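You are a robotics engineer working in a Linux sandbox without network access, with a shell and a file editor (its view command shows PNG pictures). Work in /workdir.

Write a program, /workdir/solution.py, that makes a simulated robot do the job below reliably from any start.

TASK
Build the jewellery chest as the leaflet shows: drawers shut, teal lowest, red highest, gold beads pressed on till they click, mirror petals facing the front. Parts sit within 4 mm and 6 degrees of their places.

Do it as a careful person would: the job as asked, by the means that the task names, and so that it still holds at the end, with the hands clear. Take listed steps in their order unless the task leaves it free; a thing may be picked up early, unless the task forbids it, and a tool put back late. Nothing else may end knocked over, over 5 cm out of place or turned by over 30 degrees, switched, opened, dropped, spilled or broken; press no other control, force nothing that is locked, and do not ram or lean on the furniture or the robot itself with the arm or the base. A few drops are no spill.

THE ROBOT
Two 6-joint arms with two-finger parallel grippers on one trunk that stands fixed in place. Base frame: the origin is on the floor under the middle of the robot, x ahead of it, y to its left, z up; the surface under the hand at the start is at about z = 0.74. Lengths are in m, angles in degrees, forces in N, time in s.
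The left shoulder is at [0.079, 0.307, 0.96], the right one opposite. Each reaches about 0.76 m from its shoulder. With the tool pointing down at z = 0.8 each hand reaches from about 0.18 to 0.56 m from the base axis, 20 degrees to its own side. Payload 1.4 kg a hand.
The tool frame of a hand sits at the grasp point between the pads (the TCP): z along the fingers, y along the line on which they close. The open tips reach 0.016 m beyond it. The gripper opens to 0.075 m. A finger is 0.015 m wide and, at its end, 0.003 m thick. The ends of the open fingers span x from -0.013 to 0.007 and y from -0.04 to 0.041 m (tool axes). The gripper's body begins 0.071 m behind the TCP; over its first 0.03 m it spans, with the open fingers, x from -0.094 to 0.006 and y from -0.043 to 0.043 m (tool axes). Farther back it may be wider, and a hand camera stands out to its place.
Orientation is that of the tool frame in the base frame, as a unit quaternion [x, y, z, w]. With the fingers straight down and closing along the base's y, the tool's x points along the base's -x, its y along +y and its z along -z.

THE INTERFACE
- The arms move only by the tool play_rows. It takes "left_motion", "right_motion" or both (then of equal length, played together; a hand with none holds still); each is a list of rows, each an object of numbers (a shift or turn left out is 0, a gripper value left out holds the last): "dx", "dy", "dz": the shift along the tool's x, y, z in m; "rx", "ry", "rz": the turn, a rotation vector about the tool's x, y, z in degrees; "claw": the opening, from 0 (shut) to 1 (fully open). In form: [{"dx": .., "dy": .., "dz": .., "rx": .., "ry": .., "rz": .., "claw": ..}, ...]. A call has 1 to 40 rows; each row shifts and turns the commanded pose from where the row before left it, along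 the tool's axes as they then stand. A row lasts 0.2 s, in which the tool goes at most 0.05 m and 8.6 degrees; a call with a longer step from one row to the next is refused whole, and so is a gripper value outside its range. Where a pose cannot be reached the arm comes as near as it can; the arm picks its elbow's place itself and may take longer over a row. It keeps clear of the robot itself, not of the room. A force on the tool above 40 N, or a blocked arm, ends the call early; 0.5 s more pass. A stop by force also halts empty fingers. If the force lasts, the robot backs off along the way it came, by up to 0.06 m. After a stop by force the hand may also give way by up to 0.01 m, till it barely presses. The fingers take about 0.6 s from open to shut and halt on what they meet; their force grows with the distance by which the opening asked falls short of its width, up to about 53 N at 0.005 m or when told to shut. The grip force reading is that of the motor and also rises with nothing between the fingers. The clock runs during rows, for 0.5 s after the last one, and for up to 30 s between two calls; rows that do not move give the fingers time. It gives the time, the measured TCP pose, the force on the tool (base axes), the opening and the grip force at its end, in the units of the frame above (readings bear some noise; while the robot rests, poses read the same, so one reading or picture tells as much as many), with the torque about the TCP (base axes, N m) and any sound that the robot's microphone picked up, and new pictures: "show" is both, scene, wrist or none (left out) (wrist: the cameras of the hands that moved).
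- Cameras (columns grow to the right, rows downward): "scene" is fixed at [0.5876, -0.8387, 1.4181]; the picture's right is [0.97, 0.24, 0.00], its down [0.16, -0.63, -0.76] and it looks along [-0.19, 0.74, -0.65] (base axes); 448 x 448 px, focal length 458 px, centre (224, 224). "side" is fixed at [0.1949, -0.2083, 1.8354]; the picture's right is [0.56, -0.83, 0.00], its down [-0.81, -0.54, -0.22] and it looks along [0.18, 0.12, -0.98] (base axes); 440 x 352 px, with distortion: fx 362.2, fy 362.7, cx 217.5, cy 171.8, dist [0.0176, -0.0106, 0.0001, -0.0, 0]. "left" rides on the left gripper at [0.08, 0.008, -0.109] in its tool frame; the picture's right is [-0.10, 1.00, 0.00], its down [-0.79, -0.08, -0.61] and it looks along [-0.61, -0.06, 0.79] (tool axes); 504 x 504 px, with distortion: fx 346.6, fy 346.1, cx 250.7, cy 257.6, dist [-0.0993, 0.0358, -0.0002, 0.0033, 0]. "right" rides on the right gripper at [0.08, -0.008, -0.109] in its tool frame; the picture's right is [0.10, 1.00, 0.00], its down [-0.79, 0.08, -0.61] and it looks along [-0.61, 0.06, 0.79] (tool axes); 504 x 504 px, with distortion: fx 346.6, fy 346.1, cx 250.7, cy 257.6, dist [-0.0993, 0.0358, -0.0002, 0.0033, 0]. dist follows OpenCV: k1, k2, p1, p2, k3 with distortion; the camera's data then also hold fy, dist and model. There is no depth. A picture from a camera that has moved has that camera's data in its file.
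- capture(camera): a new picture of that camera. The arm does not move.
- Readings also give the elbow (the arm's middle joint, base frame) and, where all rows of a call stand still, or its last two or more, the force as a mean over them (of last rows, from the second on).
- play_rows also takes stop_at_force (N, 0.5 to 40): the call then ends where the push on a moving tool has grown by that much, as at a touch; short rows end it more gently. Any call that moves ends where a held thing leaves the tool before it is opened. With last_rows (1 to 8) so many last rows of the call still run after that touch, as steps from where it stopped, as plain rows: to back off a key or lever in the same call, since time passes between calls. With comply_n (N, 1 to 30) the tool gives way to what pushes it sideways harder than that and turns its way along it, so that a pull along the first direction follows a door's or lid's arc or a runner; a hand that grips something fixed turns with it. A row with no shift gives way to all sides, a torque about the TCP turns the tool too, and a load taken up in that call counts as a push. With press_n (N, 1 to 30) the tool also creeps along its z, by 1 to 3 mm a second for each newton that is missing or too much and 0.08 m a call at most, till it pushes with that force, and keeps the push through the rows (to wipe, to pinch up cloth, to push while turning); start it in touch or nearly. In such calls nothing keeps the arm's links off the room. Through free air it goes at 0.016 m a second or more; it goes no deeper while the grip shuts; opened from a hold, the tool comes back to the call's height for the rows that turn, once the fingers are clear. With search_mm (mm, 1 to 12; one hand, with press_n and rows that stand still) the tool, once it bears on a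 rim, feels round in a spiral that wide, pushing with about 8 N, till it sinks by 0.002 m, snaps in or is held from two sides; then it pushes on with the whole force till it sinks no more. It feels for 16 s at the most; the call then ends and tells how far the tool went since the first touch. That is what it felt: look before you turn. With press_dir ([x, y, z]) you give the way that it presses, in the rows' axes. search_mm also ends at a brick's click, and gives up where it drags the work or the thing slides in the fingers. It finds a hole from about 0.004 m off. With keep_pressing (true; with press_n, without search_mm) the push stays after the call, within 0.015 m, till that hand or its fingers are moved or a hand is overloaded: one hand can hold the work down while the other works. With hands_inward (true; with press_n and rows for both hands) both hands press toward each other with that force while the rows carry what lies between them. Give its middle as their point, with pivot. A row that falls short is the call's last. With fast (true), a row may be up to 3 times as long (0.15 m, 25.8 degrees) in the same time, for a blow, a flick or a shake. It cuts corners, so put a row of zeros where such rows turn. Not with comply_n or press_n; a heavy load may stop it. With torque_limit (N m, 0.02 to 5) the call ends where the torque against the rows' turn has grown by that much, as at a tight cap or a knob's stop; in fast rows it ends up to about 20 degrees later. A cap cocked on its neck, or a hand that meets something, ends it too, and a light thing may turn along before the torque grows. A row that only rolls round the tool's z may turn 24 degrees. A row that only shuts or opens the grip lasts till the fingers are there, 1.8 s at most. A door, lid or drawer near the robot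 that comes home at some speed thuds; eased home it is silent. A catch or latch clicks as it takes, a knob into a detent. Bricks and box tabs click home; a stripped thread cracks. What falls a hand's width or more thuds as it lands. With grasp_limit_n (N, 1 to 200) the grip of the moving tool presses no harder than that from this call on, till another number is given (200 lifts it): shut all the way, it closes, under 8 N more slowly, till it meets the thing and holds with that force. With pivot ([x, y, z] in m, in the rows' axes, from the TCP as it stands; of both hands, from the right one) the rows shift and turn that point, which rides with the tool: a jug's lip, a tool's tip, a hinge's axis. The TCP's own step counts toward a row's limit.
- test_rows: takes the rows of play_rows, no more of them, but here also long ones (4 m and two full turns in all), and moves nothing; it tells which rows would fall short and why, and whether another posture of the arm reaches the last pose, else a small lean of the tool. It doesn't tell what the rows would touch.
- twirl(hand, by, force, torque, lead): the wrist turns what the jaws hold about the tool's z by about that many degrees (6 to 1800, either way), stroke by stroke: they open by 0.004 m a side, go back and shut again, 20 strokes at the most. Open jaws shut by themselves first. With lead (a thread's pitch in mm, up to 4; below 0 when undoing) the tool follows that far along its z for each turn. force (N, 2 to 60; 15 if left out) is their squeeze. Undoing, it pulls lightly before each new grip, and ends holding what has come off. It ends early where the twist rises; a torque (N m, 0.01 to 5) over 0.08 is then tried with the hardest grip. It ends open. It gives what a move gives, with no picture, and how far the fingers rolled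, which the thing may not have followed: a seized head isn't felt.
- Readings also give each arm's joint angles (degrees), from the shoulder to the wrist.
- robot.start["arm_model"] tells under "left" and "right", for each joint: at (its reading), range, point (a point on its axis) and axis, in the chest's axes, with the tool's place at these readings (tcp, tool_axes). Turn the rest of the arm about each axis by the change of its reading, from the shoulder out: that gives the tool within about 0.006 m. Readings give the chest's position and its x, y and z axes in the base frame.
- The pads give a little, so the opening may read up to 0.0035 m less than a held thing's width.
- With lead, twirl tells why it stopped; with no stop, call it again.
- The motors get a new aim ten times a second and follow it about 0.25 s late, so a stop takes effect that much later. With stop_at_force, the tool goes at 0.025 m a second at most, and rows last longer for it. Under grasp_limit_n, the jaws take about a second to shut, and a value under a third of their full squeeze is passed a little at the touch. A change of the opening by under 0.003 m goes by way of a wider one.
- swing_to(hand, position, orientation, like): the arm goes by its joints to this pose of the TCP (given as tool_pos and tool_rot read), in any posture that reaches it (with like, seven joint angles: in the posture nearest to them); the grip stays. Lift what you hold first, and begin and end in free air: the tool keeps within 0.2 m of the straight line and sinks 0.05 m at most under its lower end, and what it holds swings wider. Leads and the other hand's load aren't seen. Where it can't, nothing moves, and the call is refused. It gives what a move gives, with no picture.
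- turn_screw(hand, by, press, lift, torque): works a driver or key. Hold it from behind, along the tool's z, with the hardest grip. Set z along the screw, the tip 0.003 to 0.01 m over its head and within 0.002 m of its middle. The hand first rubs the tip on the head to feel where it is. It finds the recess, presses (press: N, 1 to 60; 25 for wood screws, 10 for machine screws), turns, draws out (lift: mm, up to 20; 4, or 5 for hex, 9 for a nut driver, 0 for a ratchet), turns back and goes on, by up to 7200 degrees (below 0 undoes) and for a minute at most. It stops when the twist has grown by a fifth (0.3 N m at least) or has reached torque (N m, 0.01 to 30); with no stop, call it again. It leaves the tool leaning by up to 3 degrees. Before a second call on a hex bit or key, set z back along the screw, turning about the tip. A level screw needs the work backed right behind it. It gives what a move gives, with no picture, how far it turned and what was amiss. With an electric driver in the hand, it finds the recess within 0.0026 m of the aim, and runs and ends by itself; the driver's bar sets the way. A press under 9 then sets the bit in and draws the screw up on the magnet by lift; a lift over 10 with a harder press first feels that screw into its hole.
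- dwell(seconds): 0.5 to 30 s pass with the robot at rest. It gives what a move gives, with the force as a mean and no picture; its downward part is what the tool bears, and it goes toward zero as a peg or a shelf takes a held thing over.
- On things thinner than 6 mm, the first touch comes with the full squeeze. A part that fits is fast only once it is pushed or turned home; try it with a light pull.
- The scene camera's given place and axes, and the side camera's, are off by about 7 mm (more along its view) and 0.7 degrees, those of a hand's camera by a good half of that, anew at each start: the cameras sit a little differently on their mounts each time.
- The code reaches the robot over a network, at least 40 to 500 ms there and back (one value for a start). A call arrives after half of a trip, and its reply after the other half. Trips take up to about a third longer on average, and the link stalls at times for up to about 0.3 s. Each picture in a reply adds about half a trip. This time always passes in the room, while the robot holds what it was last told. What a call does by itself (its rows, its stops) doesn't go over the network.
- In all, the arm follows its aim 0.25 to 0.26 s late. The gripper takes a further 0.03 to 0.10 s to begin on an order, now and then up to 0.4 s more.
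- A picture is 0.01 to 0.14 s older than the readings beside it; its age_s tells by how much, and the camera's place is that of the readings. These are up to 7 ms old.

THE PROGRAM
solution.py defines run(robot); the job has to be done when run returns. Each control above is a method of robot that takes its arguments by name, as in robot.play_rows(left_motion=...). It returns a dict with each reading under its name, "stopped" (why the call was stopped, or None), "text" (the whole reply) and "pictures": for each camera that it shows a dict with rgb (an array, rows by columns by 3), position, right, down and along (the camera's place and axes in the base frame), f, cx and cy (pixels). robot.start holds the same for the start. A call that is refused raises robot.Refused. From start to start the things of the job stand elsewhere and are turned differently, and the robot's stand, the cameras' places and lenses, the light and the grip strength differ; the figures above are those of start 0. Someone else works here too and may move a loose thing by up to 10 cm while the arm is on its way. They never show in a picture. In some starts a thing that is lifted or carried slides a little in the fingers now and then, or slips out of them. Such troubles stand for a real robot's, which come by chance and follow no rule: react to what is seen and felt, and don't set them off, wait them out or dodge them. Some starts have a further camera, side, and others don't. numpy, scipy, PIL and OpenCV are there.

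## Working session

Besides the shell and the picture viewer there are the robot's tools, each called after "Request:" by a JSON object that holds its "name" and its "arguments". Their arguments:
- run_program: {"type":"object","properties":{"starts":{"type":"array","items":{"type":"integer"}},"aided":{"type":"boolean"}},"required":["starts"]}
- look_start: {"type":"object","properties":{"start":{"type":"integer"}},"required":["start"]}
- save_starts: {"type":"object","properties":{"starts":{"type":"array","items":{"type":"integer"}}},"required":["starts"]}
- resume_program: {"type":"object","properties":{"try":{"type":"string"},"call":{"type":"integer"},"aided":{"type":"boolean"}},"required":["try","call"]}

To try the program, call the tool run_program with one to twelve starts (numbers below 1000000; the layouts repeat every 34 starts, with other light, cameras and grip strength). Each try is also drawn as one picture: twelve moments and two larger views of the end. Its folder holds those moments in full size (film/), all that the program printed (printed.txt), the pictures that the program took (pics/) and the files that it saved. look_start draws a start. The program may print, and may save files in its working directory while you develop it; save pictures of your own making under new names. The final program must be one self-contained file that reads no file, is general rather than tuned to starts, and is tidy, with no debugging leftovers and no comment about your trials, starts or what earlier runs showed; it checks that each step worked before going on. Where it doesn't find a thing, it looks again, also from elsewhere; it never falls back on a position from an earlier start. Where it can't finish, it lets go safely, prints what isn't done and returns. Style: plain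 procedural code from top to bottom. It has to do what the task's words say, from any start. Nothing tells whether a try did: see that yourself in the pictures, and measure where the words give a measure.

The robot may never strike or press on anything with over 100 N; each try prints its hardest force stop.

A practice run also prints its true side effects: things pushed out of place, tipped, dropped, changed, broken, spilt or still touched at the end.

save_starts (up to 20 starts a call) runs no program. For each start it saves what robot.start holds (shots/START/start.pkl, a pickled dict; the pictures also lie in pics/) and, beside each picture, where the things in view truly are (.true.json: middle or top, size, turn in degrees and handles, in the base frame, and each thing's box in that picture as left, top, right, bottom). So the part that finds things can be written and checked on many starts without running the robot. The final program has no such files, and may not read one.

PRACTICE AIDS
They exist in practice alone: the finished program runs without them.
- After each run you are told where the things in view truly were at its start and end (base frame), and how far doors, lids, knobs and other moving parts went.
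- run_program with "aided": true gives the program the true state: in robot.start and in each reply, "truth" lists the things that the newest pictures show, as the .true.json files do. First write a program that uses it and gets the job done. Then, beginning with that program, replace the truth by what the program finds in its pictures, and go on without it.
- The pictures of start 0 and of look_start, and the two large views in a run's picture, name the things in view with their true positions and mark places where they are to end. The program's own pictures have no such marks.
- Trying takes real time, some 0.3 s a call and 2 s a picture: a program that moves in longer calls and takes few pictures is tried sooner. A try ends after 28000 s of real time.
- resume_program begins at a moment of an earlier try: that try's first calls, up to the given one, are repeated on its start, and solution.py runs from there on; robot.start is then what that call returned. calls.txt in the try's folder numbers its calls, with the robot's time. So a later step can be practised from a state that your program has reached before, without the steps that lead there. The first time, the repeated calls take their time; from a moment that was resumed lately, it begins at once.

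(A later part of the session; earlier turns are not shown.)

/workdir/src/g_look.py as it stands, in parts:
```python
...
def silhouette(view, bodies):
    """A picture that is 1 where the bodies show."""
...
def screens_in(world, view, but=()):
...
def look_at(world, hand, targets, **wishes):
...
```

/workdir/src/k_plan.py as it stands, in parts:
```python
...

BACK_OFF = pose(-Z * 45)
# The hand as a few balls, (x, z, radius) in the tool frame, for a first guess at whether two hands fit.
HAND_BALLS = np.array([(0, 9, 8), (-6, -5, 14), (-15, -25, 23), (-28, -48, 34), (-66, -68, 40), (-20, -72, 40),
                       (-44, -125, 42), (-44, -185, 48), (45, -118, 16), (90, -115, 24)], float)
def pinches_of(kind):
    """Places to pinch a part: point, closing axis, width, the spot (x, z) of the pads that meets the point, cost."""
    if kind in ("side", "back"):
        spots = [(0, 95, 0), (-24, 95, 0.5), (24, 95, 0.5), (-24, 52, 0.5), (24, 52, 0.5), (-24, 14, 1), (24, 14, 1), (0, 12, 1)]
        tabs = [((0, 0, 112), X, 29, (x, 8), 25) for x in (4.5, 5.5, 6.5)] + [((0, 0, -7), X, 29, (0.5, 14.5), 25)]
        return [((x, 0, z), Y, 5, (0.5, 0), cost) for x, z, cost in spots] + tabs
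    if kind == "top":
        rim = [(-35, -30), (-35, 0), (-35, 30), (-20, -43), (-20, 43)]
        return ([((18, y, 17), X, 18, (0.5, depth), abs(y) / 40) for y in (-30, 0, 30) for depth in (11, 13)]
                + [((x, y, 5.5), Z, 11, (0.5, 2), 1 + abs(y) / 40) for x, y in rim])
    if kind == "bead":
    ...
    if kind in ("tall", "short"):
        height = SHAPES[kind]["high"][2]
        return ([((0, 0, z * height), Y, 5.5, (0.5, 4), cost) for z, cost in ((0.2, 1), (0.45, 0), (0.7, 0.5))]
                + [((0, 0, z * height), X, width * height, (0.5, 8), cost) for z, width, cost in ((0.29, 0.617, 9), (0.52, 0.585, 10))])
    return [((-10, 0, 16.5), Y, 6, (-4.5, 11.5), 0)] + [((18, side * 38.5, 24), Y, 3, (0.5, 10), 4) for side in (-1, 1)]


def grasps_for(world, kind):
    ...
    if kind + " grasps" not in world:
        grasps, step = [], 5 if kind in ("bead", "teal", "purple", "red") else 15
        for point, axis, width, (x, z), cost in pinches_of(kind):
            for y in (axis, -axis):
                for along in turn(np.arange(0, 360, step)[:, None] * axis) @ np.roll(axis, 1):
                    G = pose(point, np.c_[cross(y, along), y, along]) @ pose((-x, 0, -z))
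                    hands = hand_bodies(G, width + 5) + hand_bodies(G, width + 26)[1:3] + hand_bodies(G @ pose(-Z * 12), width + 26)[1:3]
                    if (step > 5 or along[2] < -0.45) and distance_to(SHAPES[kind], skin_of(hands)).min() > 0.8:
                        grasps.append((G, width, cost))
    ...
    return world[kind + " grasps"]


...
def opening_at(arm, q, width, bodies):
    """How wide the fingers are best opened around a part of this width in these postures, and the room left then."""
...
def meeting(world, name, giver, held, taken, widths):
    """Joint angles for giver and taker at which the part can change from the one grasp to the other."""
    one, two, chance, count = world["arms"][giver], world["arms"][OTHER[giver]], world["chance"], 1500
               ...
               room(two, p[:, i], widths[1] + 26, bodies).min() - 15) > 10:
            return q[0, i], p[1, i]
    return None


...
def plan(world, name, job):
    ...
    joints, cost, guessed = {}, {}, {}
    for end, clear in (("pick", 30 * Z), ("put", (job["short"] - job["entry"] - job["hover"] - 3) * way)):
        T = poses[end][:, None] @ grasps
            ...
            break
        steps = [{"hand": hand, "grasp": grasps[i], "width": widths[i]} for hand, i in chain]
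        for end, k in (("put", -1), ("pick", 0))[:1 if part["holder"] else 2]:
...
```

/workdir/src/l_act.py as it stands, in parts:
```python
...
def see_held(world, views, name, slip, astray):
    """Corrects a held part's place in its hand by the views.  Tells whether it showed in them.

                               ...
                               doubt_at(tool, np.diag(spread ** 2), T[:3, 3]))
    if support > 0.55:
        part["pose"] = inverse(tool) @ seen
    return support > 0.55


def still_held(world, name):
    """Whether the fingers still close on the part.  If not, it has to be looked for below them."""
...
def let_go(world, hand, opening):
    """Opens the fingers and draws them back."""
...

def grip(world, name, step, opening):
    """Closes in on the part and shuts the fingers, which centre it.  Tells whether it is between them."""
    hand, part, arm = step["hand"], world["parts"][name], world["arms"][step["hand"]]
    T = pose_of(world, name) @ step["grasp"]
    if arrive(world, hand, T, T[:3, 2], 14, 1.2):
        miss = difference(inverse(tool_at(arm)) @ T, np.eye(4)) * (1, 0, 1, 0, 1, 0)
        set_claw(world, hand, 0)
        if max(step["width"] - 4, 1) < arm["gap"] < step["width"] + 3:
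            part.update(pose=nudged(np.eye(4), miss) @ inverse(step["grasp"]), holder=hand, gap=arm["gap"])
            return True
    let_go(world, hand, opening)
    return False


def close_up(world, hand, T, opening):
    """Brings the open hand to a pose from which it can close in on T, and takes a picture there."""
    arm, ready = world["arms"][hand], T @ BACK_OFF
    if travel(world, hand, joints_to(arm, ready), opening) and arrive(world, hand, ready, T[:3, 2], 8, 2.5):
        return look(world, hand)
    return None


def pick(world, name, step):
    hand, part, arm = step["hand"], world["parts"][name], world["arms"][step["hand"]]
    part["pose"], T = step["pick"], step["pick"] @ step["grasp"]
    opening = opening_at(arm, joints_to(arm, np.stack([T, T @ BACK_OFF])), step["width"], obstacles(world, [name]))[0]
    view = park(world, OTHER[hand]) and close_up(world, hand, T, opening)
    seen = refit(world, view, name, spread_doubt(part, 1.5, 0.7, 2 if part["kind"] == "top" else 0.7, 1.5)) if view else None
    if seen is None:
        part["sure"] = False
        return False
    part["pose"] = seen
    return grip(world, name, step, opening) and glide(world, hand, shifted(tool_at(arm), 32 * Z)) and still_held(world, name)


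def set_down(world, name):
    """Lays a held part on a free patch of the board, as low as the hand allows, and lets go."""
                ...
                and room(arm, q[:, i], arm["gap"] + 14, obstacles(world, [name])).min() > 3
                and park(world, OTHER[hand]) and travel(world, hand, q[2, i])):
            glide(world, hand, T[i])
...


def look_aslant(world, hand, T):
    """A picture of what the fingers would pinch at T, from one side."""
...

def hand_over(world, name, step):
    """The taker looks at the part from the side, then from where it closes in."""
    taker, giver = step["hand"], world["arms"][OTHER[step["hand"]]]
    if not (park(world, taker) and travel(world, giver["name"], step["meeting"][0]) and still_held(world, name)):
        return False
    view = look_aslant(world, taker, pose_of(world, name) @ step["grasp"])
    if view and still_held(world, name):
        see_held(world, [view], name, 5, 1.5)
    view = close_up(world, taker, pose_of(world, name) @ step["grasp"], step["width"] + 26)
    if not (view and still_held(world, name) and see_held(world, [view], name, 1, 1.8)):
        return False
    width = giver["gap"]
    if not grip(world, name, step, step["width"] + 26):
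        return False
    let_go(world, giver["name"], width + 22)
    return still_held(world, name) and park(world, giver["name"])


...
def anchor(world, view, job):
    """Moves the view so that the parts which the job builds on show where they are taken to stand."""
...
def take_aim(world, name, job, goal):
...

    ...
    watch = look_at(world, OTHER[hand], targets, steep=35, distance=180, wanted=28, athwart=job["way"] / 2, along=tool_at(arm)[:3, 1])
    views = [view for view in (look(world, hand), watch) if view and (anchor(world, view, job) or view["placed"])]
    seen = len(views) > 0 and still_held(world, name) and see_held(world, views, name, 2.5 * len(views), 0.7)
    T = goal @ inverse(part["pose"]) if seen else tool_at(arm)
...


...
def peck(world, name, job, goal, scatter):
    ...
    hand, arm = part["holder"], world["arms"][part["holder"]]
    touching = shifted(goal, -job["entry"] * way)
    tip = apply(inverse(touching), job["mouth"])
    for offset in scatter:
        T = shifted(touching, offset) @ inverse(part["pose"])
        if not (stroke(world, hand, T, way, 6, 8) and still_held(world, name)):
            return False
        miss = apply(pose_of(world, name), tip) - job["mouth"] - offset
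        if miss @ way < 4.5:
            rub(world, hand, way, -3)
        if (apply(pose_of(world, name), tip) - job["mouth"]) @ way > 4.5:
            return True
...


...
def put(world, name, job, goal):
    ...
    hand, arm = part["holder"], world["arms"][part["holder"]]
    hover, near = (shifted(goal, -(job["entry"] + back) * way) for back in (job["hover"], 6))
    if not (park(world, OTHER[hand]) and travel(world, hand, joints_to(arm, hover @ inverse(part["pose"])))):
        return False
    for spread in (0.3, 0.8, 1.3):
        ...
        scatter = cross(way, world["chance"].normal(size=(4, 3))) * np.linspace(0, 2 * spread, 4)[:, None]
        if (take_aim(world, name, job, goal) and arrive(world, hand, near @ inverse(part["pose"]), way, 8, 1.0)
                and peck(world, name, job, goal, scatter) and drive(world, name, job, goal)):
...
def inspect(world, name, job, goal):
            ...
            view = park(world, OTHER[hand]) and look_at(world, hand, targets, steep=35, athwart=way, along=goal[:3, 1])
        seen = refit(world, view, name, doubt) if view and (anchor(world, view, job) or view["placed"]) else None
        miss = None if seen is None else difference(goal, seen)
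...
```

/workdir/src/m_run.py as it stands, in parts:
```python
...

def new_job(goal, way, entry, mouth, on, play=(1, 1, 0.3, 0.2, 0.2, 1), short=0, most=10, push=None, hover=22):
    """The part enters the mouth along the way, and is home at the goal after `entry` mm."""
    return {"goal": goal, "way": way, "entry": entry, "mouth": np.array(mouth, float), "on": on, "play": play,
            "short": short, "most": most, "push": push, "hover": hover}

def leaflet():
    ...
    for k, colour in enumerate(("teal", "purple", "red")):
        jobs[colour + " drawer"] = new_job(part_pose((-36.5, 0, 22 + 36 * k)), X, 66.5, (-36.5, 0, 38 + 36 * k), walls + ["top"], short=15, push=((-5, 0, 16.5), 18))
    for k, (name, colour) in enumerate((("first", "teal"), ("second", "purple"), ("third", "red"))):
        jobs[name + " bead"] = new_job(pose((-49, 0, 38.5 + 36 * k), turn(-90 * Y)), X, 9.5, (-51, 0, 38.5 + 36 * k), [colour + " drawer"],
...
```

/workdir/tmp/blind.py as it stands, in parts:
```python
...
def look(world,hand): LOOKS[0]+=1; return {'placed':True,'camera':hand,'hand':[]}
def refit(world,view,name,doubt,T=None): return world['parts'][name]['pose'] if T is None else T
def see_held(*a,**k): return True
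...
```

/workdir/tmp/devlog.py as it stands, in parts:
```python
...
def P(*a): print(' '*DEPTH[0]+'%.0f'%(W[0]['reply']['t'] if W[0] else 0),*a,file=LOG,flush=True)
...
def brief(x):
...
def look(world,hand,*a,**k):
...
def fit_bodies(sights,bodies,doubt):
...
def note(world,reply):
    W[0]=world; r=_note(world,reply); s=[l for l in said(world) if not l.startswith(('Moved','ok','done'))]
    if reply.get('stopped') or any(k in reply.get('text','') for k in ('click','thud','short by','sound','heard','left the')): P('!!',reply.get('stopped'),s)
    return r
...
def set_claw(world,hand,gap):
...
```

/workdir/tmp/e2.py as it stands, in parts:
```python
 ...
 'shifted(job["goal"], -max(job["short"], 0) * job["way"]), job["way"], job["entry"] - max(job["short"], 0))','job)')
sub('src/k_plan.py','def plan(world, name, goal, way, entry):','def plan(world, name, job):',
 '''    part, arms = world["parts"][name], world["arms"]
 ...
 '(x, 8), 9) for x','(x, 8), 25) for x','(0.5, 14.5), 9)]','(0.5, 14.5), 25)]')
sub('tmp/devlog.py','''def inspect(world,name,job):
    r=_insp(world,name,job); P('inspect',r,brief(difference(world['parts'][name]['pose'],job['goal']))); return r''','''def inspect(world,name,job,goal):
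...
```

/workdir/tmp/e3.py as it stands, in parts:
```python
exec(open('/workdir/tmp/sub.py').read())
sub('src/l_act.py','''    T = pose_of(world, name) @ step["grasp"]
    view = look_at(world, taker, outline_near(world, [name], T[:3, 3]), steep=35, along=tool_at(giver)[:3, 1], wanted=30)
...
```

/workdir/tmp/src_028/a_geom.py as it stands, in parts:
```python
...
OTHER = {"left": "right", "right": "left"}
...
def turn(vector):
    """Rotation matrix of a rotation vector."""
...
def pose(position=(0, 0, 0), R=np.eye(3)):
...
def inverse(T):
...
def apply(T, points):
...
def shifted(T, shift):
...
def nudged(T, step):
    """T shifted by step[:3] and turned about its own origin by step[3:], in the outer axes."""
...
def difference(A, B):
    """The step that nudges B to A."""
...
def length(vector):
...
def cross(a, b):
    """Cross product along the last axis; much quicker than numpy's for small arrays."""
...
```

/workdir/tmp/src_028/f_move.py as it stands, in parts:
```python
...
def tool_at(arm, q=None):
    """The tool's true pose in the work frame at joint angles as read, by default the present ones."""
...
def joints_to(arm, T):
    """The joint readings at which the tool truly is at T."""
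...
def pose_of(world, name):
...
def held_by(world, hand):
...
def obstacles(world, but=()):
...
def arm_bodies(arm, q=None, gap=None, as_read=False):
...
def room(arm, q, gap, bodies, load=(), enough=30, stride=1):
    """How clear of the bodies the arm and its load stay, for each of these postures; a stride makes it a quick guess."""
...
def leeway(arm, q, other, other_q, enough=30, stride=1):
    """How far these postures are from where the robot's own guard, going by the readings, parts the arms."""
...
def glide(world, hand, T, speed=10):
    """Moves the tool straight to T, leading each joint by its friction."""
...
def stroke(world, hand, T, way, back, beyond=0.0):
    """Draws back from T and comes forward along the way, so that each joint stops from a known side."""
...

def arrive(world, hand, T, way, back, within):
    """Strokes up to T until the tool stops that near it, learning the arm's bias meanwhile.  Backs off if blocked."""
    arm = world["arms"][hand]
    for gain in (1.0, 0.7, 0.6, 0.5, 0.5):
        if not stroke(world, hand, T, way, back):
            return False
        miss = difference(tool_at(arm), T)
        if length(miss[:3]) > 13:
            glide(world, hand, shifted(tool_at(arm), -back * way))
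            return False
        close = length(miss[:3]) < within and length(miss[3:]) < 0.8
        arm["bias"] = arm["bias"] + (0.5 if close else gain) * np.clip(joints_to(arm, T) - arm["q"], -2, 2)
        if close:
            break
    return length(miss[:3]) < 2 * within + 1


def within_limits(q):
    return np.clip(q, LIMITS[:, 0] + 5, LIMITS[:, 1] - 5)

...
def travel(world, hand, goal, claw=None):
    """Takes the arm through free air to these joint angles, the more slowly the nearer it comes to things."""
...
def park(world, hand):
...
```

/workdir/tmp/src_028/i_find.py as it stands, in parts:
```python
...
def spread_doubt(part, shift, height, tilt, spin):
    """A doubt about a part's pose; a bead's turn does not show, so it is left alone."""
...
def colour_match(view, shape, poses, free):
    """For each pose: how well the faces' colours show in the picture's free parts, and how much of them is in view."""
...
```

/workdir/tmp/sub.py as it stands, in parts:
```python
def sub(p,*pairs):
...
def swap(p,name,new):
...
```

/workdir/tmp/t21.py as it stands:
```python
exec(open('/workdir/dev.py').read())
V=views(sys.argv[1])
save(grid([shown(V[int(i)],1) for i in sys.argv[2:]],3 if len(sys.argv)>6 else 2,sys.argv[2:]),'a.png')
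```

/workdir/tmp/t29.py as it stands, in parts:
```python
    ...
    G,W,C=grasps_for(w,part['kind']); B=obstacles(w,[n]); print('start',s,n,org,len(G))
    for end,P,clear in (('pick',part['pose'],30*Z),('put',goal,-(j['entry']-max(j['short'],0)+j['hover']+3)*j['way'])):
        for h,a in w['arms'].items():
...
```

```bash
cd /workdir && grep '=====' runs/030_start41/log.txt | tr '\n' ' '; echo; python - <<'E'
import numpy as np
L=[l.split() for l in open('runs/030_start41/calls.txt')]
t=np.array([float(l[1]) for l in L]); d=np.diff(np.r_[0,t]); k=np.array([l[3] for l in L])
for n in set(k): print(n,(k==n).sum(),d[k==n].sum().round())
p=d[k=='play_rows']
for a,b in ((0,1),(1,1.5),(1.5,2.5),(2.5,4),(4,6),(6,9),(9,40)): m=(p>=a)&(p<b); print(a,b,m.sum(),p[m].sum().round())
E
awk '/===== back/{on=1} /===== teal/{on=0} on' runs/030_start41/log.txt | cut -c1-70 | grep -v 'fit \|push' | awk '{printf "%s | ", $0}' | sed 's/  */ /g; s/\[[^]]*\]//g' | cut -c1-3500
```

```text
68 ===== first side panel 115 ===== second side panel 216 ===== back panel 447 ===== top 570 ===== teal drawer 710 ===== purple drawer 
swing_to 3 3.0
capture 62 15.0
play_rows 321 943.0
0 1 54 49.0
1 1.5 19 20.0
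1.5 2.5 130 248.0
2.5 4 35 104.0
4 6 43 214.0
6 9 32 228.0
9 40 8 80.0
216 ===== back panel | 216 plan back panel 2.8s  | 235 stroke l  | 235 look#21 l  | 235 > grip back panel 27.00 | 238 stroke l  | 241 stroke l  | 242 claw left 0.00 -> 4.00 | 244 > hand_over back panel | 256 look#22 r  | 263 stroke r  | 264 stroke r  | 264 look#23 r  | 264 > grip back panel 31.00 | 268 stroke r  | 270 stroke r  | 272 claw right 0.00 -> 4.30 | 272 > let_go left 26.00 | 274 claw left 26.00 -> 26.60 | 282 > hand_over back panel | 295 look#24 l  | 301 stroke l  | 301 look#25 l  | 301 < hand_over False | 301 plan back panel 1.0s  | 325 look#27 l UNPLACED None | 325 > grip back panel 31.00 | 328 stroke l  | 330 stroke l  | 332 stroke l  | 334 stroke l  | 337 stroke l  | 338 claw left 0.00 -> 4.20 | 338 > let_go right 26.30 | 340 claw right 26.30 -> 26.20 | 350 > hand_over back panel | 361 look#28 r  | 368 stroke r  | 370 stroke r  | 370 look#29 r  | 370 > grip back panel 31.00 | 373 stroke r  | 375 stroke r  | 377 stroke r  | 379 stroke r  | 382 stroke r  | 383 claw right 0.00 -> 4.20 | 383 > let_go left 26.10 | 386 claw left 26.10 -> 26.10 | 393 > put back panel T | 406 stroke r  | 406 > take_aim back panel T | 412 look#30 l  | 412 look#31 r  | 416 stroke r  | 418 stroke r  | 418 > peck back panel T arr | 420 stroke r  tip  | 420 > rub right  -3 | 423 pecked  | 423 > drive back panel T | 423 shove 3.22 | 426 > let_go right 26.20 | 428 claw right 26.20 -> 26.30 | 430 > seat back panel T | 430 look#32 l  | 447 look#33 r  | 447 inspect -0.86  | 447 ===== top | 447 plan top 1.4s  | 461 stroke l  | 461 look#34 l  | 461 > grip top 40.00 | 464 stroke l  | 467 stroke l  | 470 stroke l  | 471 claw left 0.00 -> 17.00 | 473 > hand_over top | 490 look#35 r  | 501 stroke r  | 502 stroke r  | 502 look#36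 r  | 502 > grip top 37.00 | 506 stroke r  | 508 stroke r  | 510 stroke r  | 512 stroke r  | 514 claw right 0.00 -> 9.80 | 514 > let_go left 38.90 | 516 claw left 38.90 -> 39.10 | 525 > put top T | 535 stroke r  | 537 stroke r  | 537 > take_aim top T | 543 look#37 l  | 543 look#38 r  | 548 stroke r  | 550 stroke r  | 552 stroke r  | 554 stroke r  | 556 stroke r  | 556 > peck top T arr | 558 stroke r  tip  | 558 > rub right  -3 | 562 stroke r  tip  | 562 pecked  | 562 > drive top T | 562 shove 2.64 | 565 > let_go right 31.80 | 568 claw right 31.80 -> 31.60 | 570 > seat top T | 570 look#39 l  | 570 inspect -0.07  | 
```

```bash
cd /workdir && awk '/===== back/{on=1} /===== top/{on=0} on' runs/030_start41/log.txt | grep 'fit\|look#2[4-7]\|plan' | cut -c1-200 | sed -n '5,14p'; cat runs/030*/log.txt | grep 'fit' | awk '{k=$3; n=$4; if ($4 ~ /^[0-9]+$/) n=$5; s=$NF; if (s<0.62) print}' | cut -c1-90 | head -30; python tmp/t21.py 030_start41 24 25 26 27
```

```text
 295 look#24 l  [-0.3 2 3.1 0 0.2 -0.1]
 295 fit 24 back [-0.8 -1 -1 0.4 -0.5 0.3] 0.82
 301 look#25 l  [-0.1 1.2 0.6 -0.1 -0.1 0.1]
 301 fit 25 back [0.2 0.3 0.5 0.2 -0.4 0.1] 0.51
301 plan back panel 1.0s [('right', 23, 0, 50, -1.0, 0.0, 0.0, 4), ('left', -24, 0, 14, 1.0, 0.0, 0.0, 5), ('right', 0, 0, 95, -0.7, 0.0, -0.7, 5)]
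 317 look#26 l UNPLACED None
 317 fit 26 back [0.4 0.3 1.4 -0.9 -0.3 -0.3] 0.93
 325 look#27 l UNPLACED None
 325 fit 27 back [-2.1 0.1 0.2 -0.2 0.4 1.2] 0.73
 361 fit 28 back [0.4 0.8 0.4 -0.2 0.4 -0.9] 0.92
 57 fit 8 short [-0.2 0.9 0.2 -0.6 -0.3 0] 0.61
  397 fit 29 plinth [0.4 -0.2 0.1 -0.1 -0.1 0.3] 0.61
  355 fit 26 plinth [1.3 0.2 0 0 0 0.4] 0.60
  355 fit 25 plinth [-0.1 0.2 -0.1 0 0 -0.2] 0.60
 378 fit 27 plinth [-0.6 -1.1 -0.1 0.1 -0.1 0.3] 0.54
  693 fit 45 44 purple [1.4 0.2 -0.6 -0.1 0.9 0.2] 0.60
  869 fit 55 plinth [0.7 0.8 0.2 -0.1 0.1 -0.1] 0.47
  869 fit 54 plinth [0.3 0.6 0 0 0 0.1] 0.24
  890 fit 57 plinth [0.7 0.4 0.3 0 0.1 -0.2] 0.34
  890 fit 56 plinth [-1.5 0.4 -0.1 0 -0.1 0.4] 0.34
  890 fit 57 56 purple [-0.1 -0.4 0.1 -1.1 -0.4 0.2] 0.51
  903 fit 59 plinth [0.6 -0.2 0.3 0 0.1 0.3] 0.30
  903 fit 58 plinth [-0.8 0.5 0 0 0 0.3] 0.35
  903 fit 59 58 purple [0 -0.1 0.1 -0.3 0 0.2] 0.56
 928 fit 60 plinth [0.2 0.6 0 0 0 0] 0.32
 928 fit 60 purple [-0.2 0 -0.1 -0.1 0 -1] 0.22
 941 fit 61 plinth [-0.1 0.2 0 0 0 -0.1] 0.13
 941 fit 61 purple [-0.8 0 -0.4 -1 0.9 -2.4] 0.48
 953 fit 62 plinth [0 0.5 -0.1 -0.1 0 0] 0.30
 953 fit 62 purple [2.5 0 0 2.1 0.5 0.8] 0.50
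 986 fit 64 plinth [0.3 0.7 0 0 0 0] 0.25
 986 fit 64 purple [-1.3 0.2 -0.6 -1.6 -0.8 1.7] 0.51
 1000 fit 65 plinth [0.2 0.2 0.2 -0.1 0 0] 0.26
 1000 fit 65 purple [-1.3 0 -0.1 -1.5 -0.3 2.1] 0.46
 301 fit 25 back [0.2 0.3 0.5 0.2 -0.4 0.1] 0.51
  412 fit 31 plinth [1.3 -0.1 -0.2 0 0 0.4] 0.61
 830 fit 53 plinth [1.2 0.4 0.2 0 0.1 -0.8] 0.57
  881 fit 57 plinth [-0.7 0.2 -0.4 0 -0.1 0] 0.43
  881 fit 56 plinth [-1.7 0.1 0 0 -0.1 -0.1] 0.30
 921 fit 58 plinth [0.5 0.5 0 0 0 -0.2] 0.25
```

View /workdir/tmp/a.png

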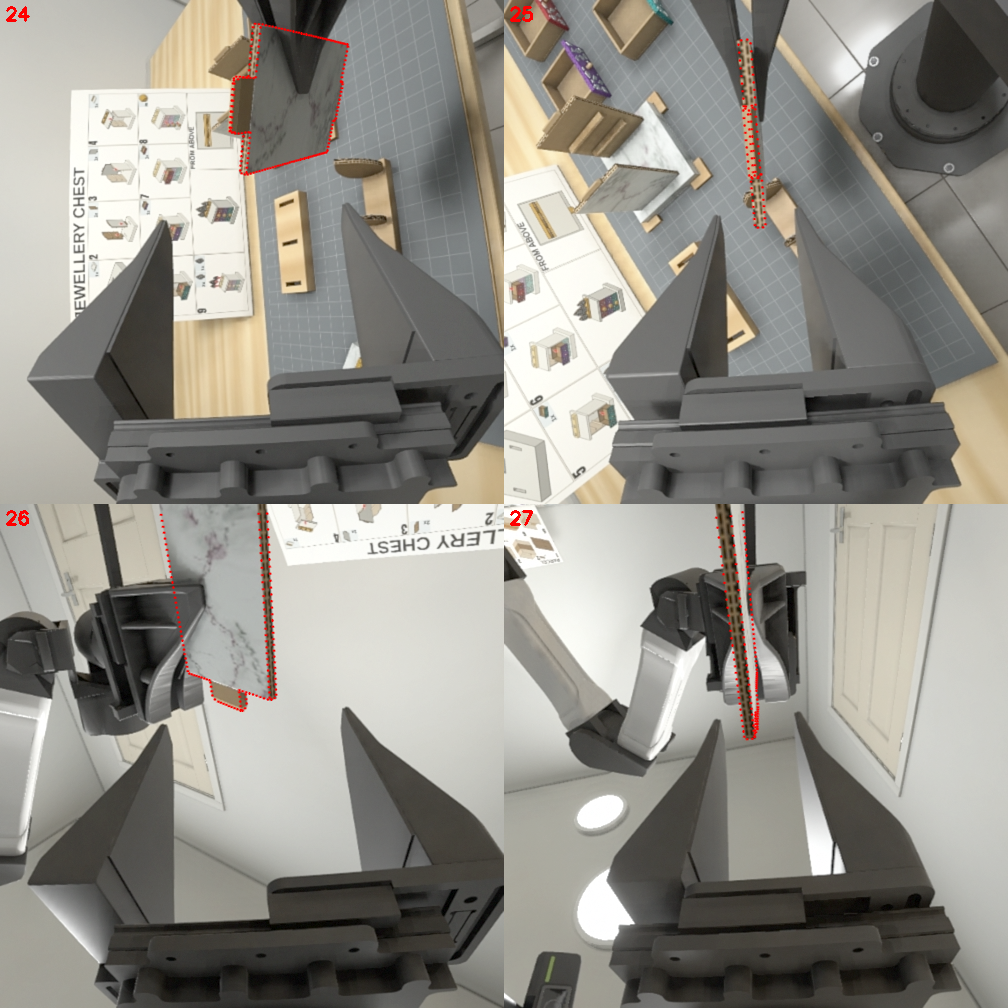

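```bash
cd /workdir && python - <<'E'
import sys; sys.path.insert(0,'tmp')
from sub import *
# A
swap('src/i_find.py','refit','''
def refit(world, view, name, doubt, T=None, by_colour=True):
    """Fits a free part to the view.  Gives the pose if its edges and colours show there, else None."""
    part, screens = world["parts"][name], screens_in(world, view, [name])
    T, support = fit_bodies([(view, screens)], [(part["shape"], part["pose"] if T is None else T)], doubt)
    colour, share = colour_match(view, part["shape"], T[None], 1 - silhouette(view, screens))
    coloured = colour[0] - 0.2 * (1 - share[0]) > 0.4 * share[0]
    return T if support > (0.45 if coloured else 0.85 if by_colour else 0.6) else None
''')
# C
swap('src/f_move.py','arrive','''
def arrive(world, hand, T, way, back, within):
    """Strokes up to T until the tool stops that near it, learning the arm's bias meanwhile.  Backs off if blocked."""
    arm = world["arms"][hand]
    bias = arm["bias"]
    for gain, blocked in ((1.0, 15), (0.7, 7), (0.6, 6), (0.5, 6), (0.5, 6)):
        if not stroke(world, hand, T, way, back):
            return False
        miss = difference(tool_at(arm), T)
        if length(miss[:3]) > blocked:
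            arm["bias"] = 0.7 * bias
            glide(world, hand, shifted(tool_at(arm), -back * way))
            return False
        close = length(miss[:3]) < within and length(miss[3:]) < 0.8
        arm["bias"] = arm["bias"] + (0.5 if close else gain) * np.clip(joints_to(arm, T) - arm["q"], -2, 2)
        if close:
            break
    return length(miss[:3]) < 2 * within + 1
''')
# E
s=open('src/f_move.py').read()
open('src/f_move.py','w').write(s+'''

def reach(world, hand, postures, claw=None):
    """Travels to the first of the postures, after parking the other arm if that is in the way to any of them."""
    arm, other = world["arms"][hand], world["arms"][OTHER[hand]]
    way = np.vstack([np.linspace(arm["q"], postures[0], 8)[3:], postures])
    load = [(world["parts"][name]["shape"], world["parts"][name]["pose"]) for name in held_by(world, hand)]
    if min(room(arm, way, 75, arm_bodies(other), load, 50, 2).min(), leeway(arm, way, other, other["q"], 50, 2).min()) > 40:
        if travel(world, hand, postures[0], claw):
            return True
    return park(world, OTHER[hand]) and travel(world, hand, postures[0], claw)
''')
sub('src/l_act.py',
'''                and park(world, OTHER[hand]) and travel(world, hand, q[2, i])):''','''                and reach(world, hand, q[::-1, i])):''',
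'''    if arrive(world, hand, T, T[:3, 2], 14, 1.2):''','''    if arrive(world, hand, T, T[:3, 2], 14, 2 if part["kind"] in ("side", "back", "top") and step["width"] < 25 else 1.2):''',
'''    if travel(world, hand, joints_to(arm, ready), opening) and arrive(world, hand, ready, T[:3, 2], 8, 2.5):
        return look(world, hand)
    return None
''','''    return look(world, hand) if arrive(world, hand, ready, T[:3, 2], 8, 3) else None
''')
E
grep -n 'park(' src/*.py | cut -c1-190
```

```text
src/f_move.py:236:def park(world, hand):
src/f_move.py:249:    return park(world, OTHER[hand]) and travel(world, hand, postures[0], claw)
src/i_find.py:90:            view = park(world, OTHER[hand]) and look_at(world, hand, spot, steep=60, distance=260 if count else 230, but=[name])
src/j_survey.py:23:        park(world, OTHER[hand])
src/l_act.py:73:    view = park(world, OTHER[hand]) and close_up(world, hand, T, opening)
src/l_act.py:116:    if not (park(world, taker) and travel(world, giver["name"], step["meeting"][0]) and still_held(world, name)):
src/l_act.py:128:    return still_held(world, name) and park(world, giver["name"])
src/l_act.py:158:    return (stays or park(world, OTHER[hand])) and seen
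src/l_act.py:220:    if not (park(world, OTHER[hand]) and travel(world, hand, joints_to(arm, hover @ inverse(part["pose"])))):
src/l_act.py:256:    if not (park(world, OTHER[hand]) and travel(world, hand, joints_to(arm, ready), gap) and arrive(world, hand, ready, way, 8, 2)):
src/l_act.py:277:            view = park(world, OTHER[hand]) and look_at(world, hand, targets, steep=35, athwart=way, along=goal[:3, 1])
src/m_run.py:72:        park(world, hand)
```

```bash
cd /workdir && OMP_NUM_THREADS=1 python tmp/t29.py 17 "first short" 10 "first short" 23 "first short" 12 "first short" 12 tall 4 tall | cut -c1-220
```

```text
start 17 first short petal [503.   0. 748.] 240
  pick l 29 [0 0 36] z[0.0 0.0 -1.0] w5 m31(j4) r20 | [-2 0 35] z[0.7 0.0 -0.7] w5 m22(j3) r19
  pick r 3 [-3 0 34] z[0.9 0.0 -0.5] w5 m23(j3) r20 | [-3 0 23] z[0.9 0.0 -0.5] w5 m24(j3) r9
  put l 14 [-4 0 33] z[0.0 -1.0 -0.3] w5 m20(j5) r21 | [0 -8 24] z[1.0 0.0 0.0] w26 m22(j4) r18
  put r 22 [3 0 34] z[0 0.9 -0.5] w5 m25(j5) r21 | [0 -8 26] z[1.0 0.0 -0.3] w26 m45(j5) r15
start 10 first short petal [553.   0. 748.] 240
  pick l 30 [0 0 36] z[0.0 0.0 -1.0] w5 m29(j4) r20 | [-2 0 35] z[0.7 0.0 -0.7] w5 m32(j3) r19
  pick r 4 [-3 0 34] z[0.9 0.0 -0.5] w5 m13(j3) r20 | [-3 0 23] z[0.9 0.0 -0.5] w5 m14(j3) r9
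  put l 10 [0 -8 24] z[1.0 0.0 0.0] w26 m26(j4) r18 | [-4 0 33] z[0.0 -1.0 -0.3] w5 m17(j3) r21
  put r 15 [0 -8 24] z[1.0 0.0 0.0] w26 m19(j4) r18 | [0 -8 26] z[1.0 0.0 -0.3] w26 m49(j5) r15
start 23 first short petal [553. -50. 748.] 240
  pick l 29 [-3 0 34] z[0.9 0.0 -0.5] w5 m24(j3) r20 | [-2 0 35] z[0.7 0.0 -0.7] w5 m38(j3) r19
  pick r 6 [-3 0 34] z[0.9 0.0 -0.5] w5 m36(j5) r20 | [-2 0 35] z[0.7 0.0 -0.7] w5 m19(j3) r19
  put l 10 [0 -8 24] z[1.0 0.0 0.0] w26 m33(j4) r18 | [0 -8 26] z[1.0 0.0 -0.3] w26 m36(j3) r15
  put r 14 [0 -8 26] z[1.0 0.0 -0.3] w26 m49(j4) r15 | [0 -5 30] z[0.7 0.0 -0.7] w26 m34(j3) r14
start 12 first short petal [553. 100. 748.] 240
  pick l 31 [0 0 36] z[0.0 0.0 -1.0] w5 m31(j4) r20 | [-2 0 35] z[0.7 0.0 -0.7] w5 m27(j3) r19
  pick r 0 [0 -8 14] z[0.0 1.0 0.0] w28 m13(j3) r-29 | [0 -8 16] z[0.0 1.0 -0.3] w28 m11(j3) r-30
  put l 10 [0 -8 26] z[1.0 0.0 -0.3] w26 m52(j4) r15 | [0 -8 24] z[1.0 0.0 0.0] w26 m14(j4) r18
  put r 11 [0 -8 24] z[1.0 0.0 0.0] w26 m27(j4) r18 | [0 -8 26] z[1.0 0.0 -0.3] w26 m41(j5) r15
start 12 tall petal [553. 100. 748.] 240
  pick l 34 [-2 0 52] z[0.5 0.0 -0.9] w5 m49(j3) r30 | [-2 0 51] z[0.7 0.0 -0.7] w5 m30(j3) r30
  pick r 4 [0 -7 40] z[0.0 0.9 -0.5] w40 m21(j3) r13 | [-4 0 50] z[1.0 0.0 -0.3] w5 m6(j3) r7
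  put l 0 [-4 0 15] z[0.0 -1.0 -0.3] w5 m0(j3) r4 | [0 -8 36] z[1.0 0.0 0.0] w40 m14(j4) r-1
  put r 4 [4 0 32] z[0 1.0 0] w5 m18(j5) r4 | [4 0 49] z[0 1.0 0] w5 m18(j5) r4
start 4 tall petal [ 553. -150.  748.] 240
  pick l 19 [-2 0 52] z[0.5 0.0 -0.9] w5 m45(j3) r30 | [-2 0 51] z[0.7 0.0 -0.7] w5 m51(j5) r30
  pick r 23 [-2 0 52] z[0.5 0.0 -0.9] w5 m54(j3) r30 | [-2 0 51] z[0.7 0.0 -0.7] w5 m56(j5) r30
  put l 4 [-4 0 30] z[0.0 -1.0 0.3] w5 m5(j3) r4 | [-4 0 48] z[0.0 -1.0 0.3] w5 m7(j3) r4
  put r 0 [0 -8 36] z[1.0 0.0 0.0] w40 m13(j4) r-1 | [0 -8 38] z[1.0 0.0 -0.3] w40 m44(j3) r-1
```

```bash
cd /workdir && python - <<'E'
import sys; sys.path.insert(0,'tmp')
from sub import *
swap('src/l_act.py','grip','''
def grip(world, name, step, opening):
    """Closes in on the part and shuts the fingers, which centre it.  Tells whether it is between them."""
    hand, part, arm = step["hand"], world["parts"][name], world["arms"][step["hand"]]
    T, broad = pose_of(world, name) @ step["grasp"], part["kind"] in ("side", "back", "top")
    by_tab = broad and step["width"] > 25
    if arrive(world, hand, T, T[:3, 2], 14, 2 if broad and not by_tab else 1.2):
        if by_tab:
            # A tab is short, so the fingers are first laid on the shoulders beside it.
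            glide(world, hand, shifted(T, -4 * pose_of(world, name)[:3, 2]))
        miss = difference(inverse(tool_at(arm)) @ T, np.eye(4)) * (1, 0, 1, 0, 1, 0)
        set_claw(world, hand, 0)
        if max(step["width"] - 4, 1) < arm["gap"] < step["width"] + 3:
            part.update(pose=nudged(np.eye(4), miss) @ inverse(step["grasp"]), holder=hand, gap=arm["gap"])
            return True
    let_go(world, hand, opening)
    return False
''')
swap('src/l_act.py','close_up','''
def close_up(world, hand, T, opening):
    """Brings the open hand to a pose from which it can close in on T, and takes a picture there."""
    arm, ready = world["arms"][hand], T @ BACK_OFF
    if travel(world, hand, joints_to(arm, ready), opening) and arrive(world, hand, ready, T[:3, 2], 8, 3):
        return look(world, hand)
    return None
''')
swap('src/f_move.py','reach','''
def make_way(world, hand, postures):
    """Parks the other arm unless it is well out of this one's way to the postures."""
    arm, other = world["arms"][hand], world["arms"][OTHER[hand]]
    way = np.vstack([np.linspace(arm["q"], postures[0], 9), postures])
    load = [(world["parts"][name]["shape"], world["parts"][name]["pose"]) for name in held_by(world, hand)]
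    spare = np.minimum(room(arm, way, 75, arm_bodies(other), load, 50, 2), leeway(arm, way, other, other["q"], 50, 2))
    return (spare[:3].min() > spare[0] - 3 and spare[3:].min() > 45) or park(world, OTHER[hand])
''')
swap('src/l_act.py','pick','''
def pick(world, name, step):
    hand, part, arm = step["hand"], world["parts"][name], world["arms"][step["hand"]]
    part["pose"], T = step["pick"], step["pick"] @ step["grasp"]
    q = joints_to(arm, np.stack([T @ BACK_OFF, T]))
    opening = opening_at(arm, q, step["width"], obstacles(world, [name]))[0]
    view = make_way(world, hand, q) and close_up(world, hand, T, opening)
    seen = refit(world, view, name, spread_doubt(part, 1.5, 0.7, 2 if part["kind"] == "top" else 0.7, 1.5)) if view else None
    if seen is None:
        part["sure"] = False
        return False
    part["pose"] = seen
    return grip(world, name, step, opening) and glide(world, hand, shifted(tool_at(arm), step["out"])) and still_held(world, name)
''')
swap('src/l_act.py','hand_over','''
def hand_over(world, name, step):
    """The taker looks at the part from the side, then from where it closes in."""
    taker, giver = step["hand"], world["arms"][OTHER[step["hand"]]]
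    if not (make_way(world, giver["name"], step["meeting"][None]) and travel(world, giver["name"], step["meeting"]) and still_held(world, name)):
        return False
    view = look_aslant(world, taker, pose_of(world, name) @ step["grasp"])
    seen = view and still_held(world, name) and see_held(world, [view], name, 5, 1.5)
    view = still_held(world, name) and close_up(world, taker, pose_of(world, name) @ step["grasp"], step["width"] + 26)
    if not (view and still_held(world, name) and (see_held(world, [view], name, 1 if seen else 4, 1.8) or seen)):
        return False
    width = giver["gap"]
    if not grip(world, name, step, step["width"] + 26):
        return False
    let_go(world, giver["name"], width + 22)
    return still_held(world, name)
''')
sub('src/l_act.py',
'''                and reach(world, hand, q[::-1, i])):''','''                and make_way(world, hand, q[::-1, i]) and travel(world, hand, q[2, i])):''',
'    return support > 0.55\n','    return support > 0.5\n','    if support > 0.55:\n','    if support > 0.5:\n',
'''    views = [view for view in (look(world, hand), watch) if view and (anchor(world, view, job) or view["placed"])]
    seen = len(views) > 0 and still_held''','''    views = [(view, anchor(world, view, job)) for view in (look(world, hand), watch) if view]
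    standing, views = any(anchored for _, anchored in views), [view for view, anchored in views if anchored or view["placed"]]
    seen = standing and still_held''',
'''    touching = shifted(goal, -job["entry"] * way)
    tip = apply(inverse(touching), job["mouth"])
''','''    touching = shifted(goal, job["lift"] * Z - job["entry"] * way)
    tip = apply(inverse(touching), job["mouth"])
''',
'stroke(world, hand, T, way, 6, 8)','stroke(world, hand, T, way, 6, job["throat"] + 3.5)',
'if miss @ way < 4.5:','if miss @ way < job["throat"]:','''job["mouth"]) @ way > 4.5:''','''job["mouth"]) @ way > job["throat"]:''',
'''    hover, near = (shifted(goal, -(job["entry"] + back) * way) for back in (job["hover"], 6))
    if not (park(world, OTHER[hand]) and travel(world, hand, joints_to(arm, hover @ inverse(part["pose"])))):
''','''    hover, near = (shifted(goal, 4 * job["lift"] * Z - (job["entry"] + back) * way) for back in (HOVER, 6))
    q = joints_to(arm, np.stack([hover, goal]) @ inverse(part["pose"]))
    if not (make_way(world, hand, q) and travel(world, hand, q[0])):
''',
'''way, 8, 1.0)''','''way, 8, 1.2)''',
'''    if not (park(world, OTHER[hand]) and travel(world, hand, joints_to(arm, ready), gap) and''','''    q = joints_to(arm, np.stack([ready, T[i]]))
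    if not (make_way(world, hand, q) and travel(world, hand, q[0], gap) and''',
'''view = park(world, OTHER[hand]) and look_at(world, hand, targets, steep=35''','''view = look_at(world, hand, targets, steep=35''',
'''seen = refit(world, view, name, doubt) if''','''seen = refit(world, view, name, doubt, by_colour=False) if''')
sub('src/k_plan.py','BACK_OFF = pose(-Z * 45)\n','BACK_OFF = pose(-Z * 45)\nHOVER = 22\n',
'''        tabs = [((0, 0, 112), X, 29, (x, 8), 25) for x in (4.5, 5.5, 6.5)] + [((0, 0, -7), X, 29, (0.5, 14.5), 25)]
        return [((x, 0, z), Y, 5, (0.5, 0), cost) for x, z, cost in spots] + tabs
''','''        return [((x, 0, z), Y, 5, (0.5, 0), cost) for x, z, cost in spots] + [((0, 0, 112), X, 29, (x, 8), 25) for x in (4.5, 5.5, 6.5)]
''',
'''        return ([((0, 0, z * height), Y, 5.5, (0.5, 4), cost) for z, cost in ((0.2, 1), (0.45, 0), (0.7, 0.5))]
''','''        spots = [(0, 0, 1.5), (0, 0.45, 0), (0, 0.72, 0.5), (-0.15, 0.5, 1), (0.15, 0.5, 1)]
        return ([((x * height, 0, z * height), Y, 5.5, (0.5, 7), cost) for x, z, cost in spots]
''',
'''    return [((-10, 0, 16.5), Y, 6, (-4.5, 11.5), 0)] + [((18''','''    peg = [((-10, 0, 16.5), turn(roll * X) @ Y, 6, (x, 11.5), abs(roll) / 30) for roll in (-60, -30, 0, 30, 60) for x in (-4.5, 5.5)]
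    return peg + [((18''',
'''        grasps, step = [], 5 if kind in ("bead", "teal", "purple", "red") else 15
''','''        grasps, from_above = [], kind in ("bead", "teal", "purple", "red")
''',
'''turn(np.arange(0, 360, step)[:, None] * axis) @ np.roll(axis, 1):''','''turn(np.arange(0, 360, 7.5 if from_above else 15)[:, None] * axis) @ (Y if axis[0] else X):''',
'''if (step > 5 or along[2] < -0.45) and''','''if (along[2] < -0.35 or not from_above) and''',
'''            return q[0, i], p[1, i]
''','''            return q[0, i]
''','Joint angles for giver and taker at which','Joint angles for the giver at which',
'''    for end, clear in (("pick", 30 * Z), ("put", (job["short"] - job["entry"] - job["hover"] - 3) * way)):''',
'''    miss = (job["goal"] - poses["pick"][0])[:3, 3]
    out = (miss @ way - job["entry"] - 12) * way if length(cross(miss, way)) < 12 and miss @ way < job["entry"] + 5 else 32 * Z
    for end, clear in (("pick", out), ("put", (job["short"] - job["entry"] - HOVER - 3) * way)):''',
'''"width": widths[i]} for hand''','''"width": widths[i], "out": out} for hand''')
sub('src/m_run.py','''push=None, hover=22):
    """The part enters the mouth along the way, and is home at the goal after `entry` mm."""''','''push=None, throat=4.5, lift=0):
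    """The part enters the mouth along the way, is guided from the throat on, and is home at the goal after `entry` mm."""''',
'"hover": hover}','"throat": throat, "lift": lift}',
'short=15, push=((-5, 0, 16.5), 18))','\n                                           short=15, push=((-5, 0, 16.5), 18), throat=10.5, lift=0.7)','["top"], \n','["top"],\n')
sub('tmp/t29.py',"j['hover']","HOVER")
sub('tmp/devlog.py',"P('!!',reply.get('stopped'),s)","P('!!',reply.get('stopped'),s,*([brief(a['q']) for a in world['arms'].values()] if 'short by' in reply['text'] else []))")
E
(OMP_NUM_THREADS=1 python tmp/blind.py 1 6 17 -v -f teal > tmp/blind1.txt 2>&1 &) ; OMP_NUM_THREADS=1 python tmp/blind.py 10 23 12 4 -v -f "first short" | cut -c1-200; sleep 100; cut -c1-200 tmp/blind1.txt
```

```text
Traceback (most recent call last):
  File "/workdir/tmp/blind.py", line 55, in <module>
    ok=mount(w,name,JOB) if on else True
       ~~~~~^^^^^^^^^^^^
  File "/workdir/src/m_run.py", line 55, in mount
    if put(world, name, job, goal) and seat(world, name, job, goal):
                                       ~~~~^^^^^^^^^^^^^^^^^^^^^^^^
  File "/workdir/tmp/blind.py", line 30, in g
    t=time.process_time(); r=f(*a,**k); CPU[n]=CPU.get(n,0)+time.process_time()-t
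                             ~^^^^^^^^
  File "/workdir/src/m_run.py", line 34, in seat
    short = inspect(world, name, job, goal)
  File "/workdir/src/l_act.py", line 287, in inspect
    seen = refit(world, view, name, doubt, by_colour=False) if view and (anchor(world, view, job) or view["placed"]) else None
           ~~~~~^^^^^^^^^^^^^^^^^^^^^^^^^^^^^^^^^^^^^^^^^^^
TypeError: refit() got an unexpected keyword argument 'by_colour'Traceback (most recent call last):
  File "/workdir/tmp/blind.py", line 55, in <module>
    ok=mount(w,name,JOB) if on else True
       ~~~~~^^^^^^^^^^^^
  File "/workdir/src/m_run.py", line 55, in mount
    if put(world, name, job, goal) and seat(world, name, job, goal):
                                       ~~~~^^^^^^^^^^^^^^^^^^^^^^^^
  File "/workdir/tmp/blind.py", line 30, in g
    t=time.process_time(); r=f(*a,**k); CPU[n]=CPU.get(n,0)+time.process_time()-t
                             ~^^^^^^^^
  File "/workdir/src/m_run.py", line 34, in seat
    short = inspect(world, name, job, goal)
  File "/workdir/src/l_act.py", line 287, in inspect
    seen = refit(world, view, name, doubt, by_colour=False) if view and (anchor(world, view, job) or view["placed"]) else None
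           ~~~~~^^^^^^^^^^^^^^^^^^^^^^^^^^^^^^^^^^^^^^^^^^^
TypeError: refit() got an unexpected keyword argument 'by_colour'
```

```bash
cd /workdir && sed -i 's/def refit(world,view,name,doubt,T=None)/def refit(world,view,name,doubt,T=None,**k)/' tmp/blind.py && (OMP_NUM_THREADS=1 python tmp/blind.py 1 6 -v -f teal > tmp/blind1.txt 2>&1 &) ; OMP_NUM_THREADS=1 python tmp/blind.py 17 10 23 12 4 -v -f "first short" | cut -c1-200;  cut -c1-200 /workdir/tmp/blind1.txt
```

```text
17 [503.   0. 748.] [-443.    0.  212.] robot 156s looks 16 cpu {'travel': 7, 'viewpoint': 1, 'plan': 5}
   first short petal  ok l[-1 0 40] r[7 0 0] l[-6 0 37] 3s
   second short petal ok l[-5 0 26] 1s
   tall petal         ok l[-6 0 54] 2s
10 [553.   0. 748.] [-493.    0.  212.] robot 227s looks 20 cpu {'travel': 10, 'viewpoint': 1, 'plan': 5}
   first short petal  ok l[-1 0 40] r[6 0 -4] l[-7 0 35] 2s
   second short petal ok l[-1 0 40] r[6 0 -4] l[-7 0 35] 2s
   tall petal         ok l[-7 0 52] 1s
23 [553. -50. 748.] [-493.   50.  212.] robot 232s looks 20 cpu {'travel': 8, 'viewpoint': 1, 'plan': 5}
   first short petal  ok l[-1 0 40] r[7 0 -2] l[-7 0 33] 2s
   second short petal ok l[-1 0 40] r[7 0 -2] l[-7 0 35] 2s
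   tall petal         ok l[-7 0 52] 1s
12 [553. 100. 748.] [-493. -100.  212.] robot 131s looks 12 cpu {'travel': 6, 'viewpoint': 1, 'plan': 4}
   first short petal  ok l[-1 0 40] r[6 0 -4] l[-7 0 35] 2s
   second short petal ok l[0 -4 31] 1s
   tall petal         NOT DONE plan FAILED
4 [ 553. -150.  748.] [-493.  150.  212.] robot 80s looks 8 cpu {'travel': 2, 'viewpoint': 1, 'plan': 3}
   first short petal  ok r[0 -4 31] 1s
   second short petal ok l[-13 0 25] 1s
   tall petal         NOT DONE plan FAILED
```

```bash
cd /workdir && OMP_NUM_THREADS=1 python tmp/t29.py 12 tall 4 tall | cut -c1-220; sleep 45; cut -c1-200 tmp/blind1.txt
```

```text
start 12 tall petal [553. 100. 748.] 336
  pick l 42 [-5 0 55] z[0.7 0.0 -0.7] w5 m30(j3) r30 | [-3 0 56] z[0.5 0.0 -0.9] w5 m49(j3) r30
  pick r 4 [0 -7 40] z[0.0 0.9 -0.5] w40 m21(j3) r13 | [-17 0 37] z[1.0 0.0 -0.3] w5 m9(j3) r17
  put l 0 [4 0 38] z[0.0 -0.9 -0.5] w5 m-0(j3) r4 | [0 -8 36] z[1.0 0.0 0.0] w40 m14(j4) r-1
  put r 6 [17 0 35] z[0 1.0 0] w5 m17(j5) r4 | [7 0 32] z[0 1.0 0] w5 m18(j5) r4
start 4 tall petal [ 553. -150.  748.] 336
  pick l 26 [-5 0 55] z[0.7 0.0 -0.7] w5 m51(j5) r30 | [-3 0 56] z[0.5 0.0 -0.9] w5 m45(j3) r30
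  pick r 30 [-5 0 55] z[0.7 0.0 -0.7] w5 m56(j5) r30 | [-3 0 56] z[0.5 0.0 -0.9] w5 m54(j3) r30
  put l 8 [-17 0 33] z[0.0 -1.0 0.3] w5 m6(j4) r4 | [-7 0 30] z[0.0 -1.0 0.3] w5 m6(j3) r4
  put r 0 [0 -8 36] z[1.0 0.0 0.0] w40 m13(j4) r-1 | [0 -8 38] z[1.0 0.0 -0.3] w40 m44(j3) r-1
1 [ 453. -100.  748.] [-393.  100.  212.] robot 467s looks 42 cpu {'travel': 32, 'viewpoint': 16, 'plan': 21}
   teal drawer        NOT DONE plan FAILED
   purple drawer      ok r[18 -38 34] l[-18 8 21] 2s
   red drawer         ok r[-21 0 23] 2s
   first bead         ok r[5 0 11] 3s
   second bead        ok r[-2 0 12] 3s
   third bead         ok r[1 0 12] 3s
   first short petal  ok r[0 0 27] 2s
   second short petal ok r[0 -4 31] 1s
   tall petal         ok r[0 0 57] l[5 0 -5] r[4 0 55] 2s
6 [ 453. -150.  748.] [-393.  150.  212.] robot 514s looks 45 cpu {'travel': 27, 'viewpoint': 12, 'plan': 10}
   teal drawer        ok r[21 -38 34] l[-19 4 24] 2s
   purple drawer      ok r[18 -38 34] l[-18 8 21] 1s | look_aslant FAILED
   red drawer         ok r[-21 0 23] 0s
   first bead         ok r[-5 0 11] 2s
   second bead        ok r[2 0 12] 1s
   third bead         ok r[1 0 12] 2s
   first short petal  ok r[0 0 27] 1s
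   second short petal ok r[0 -2 32] 1s
   tall petal         ok r[-8 0 41] 1s
```

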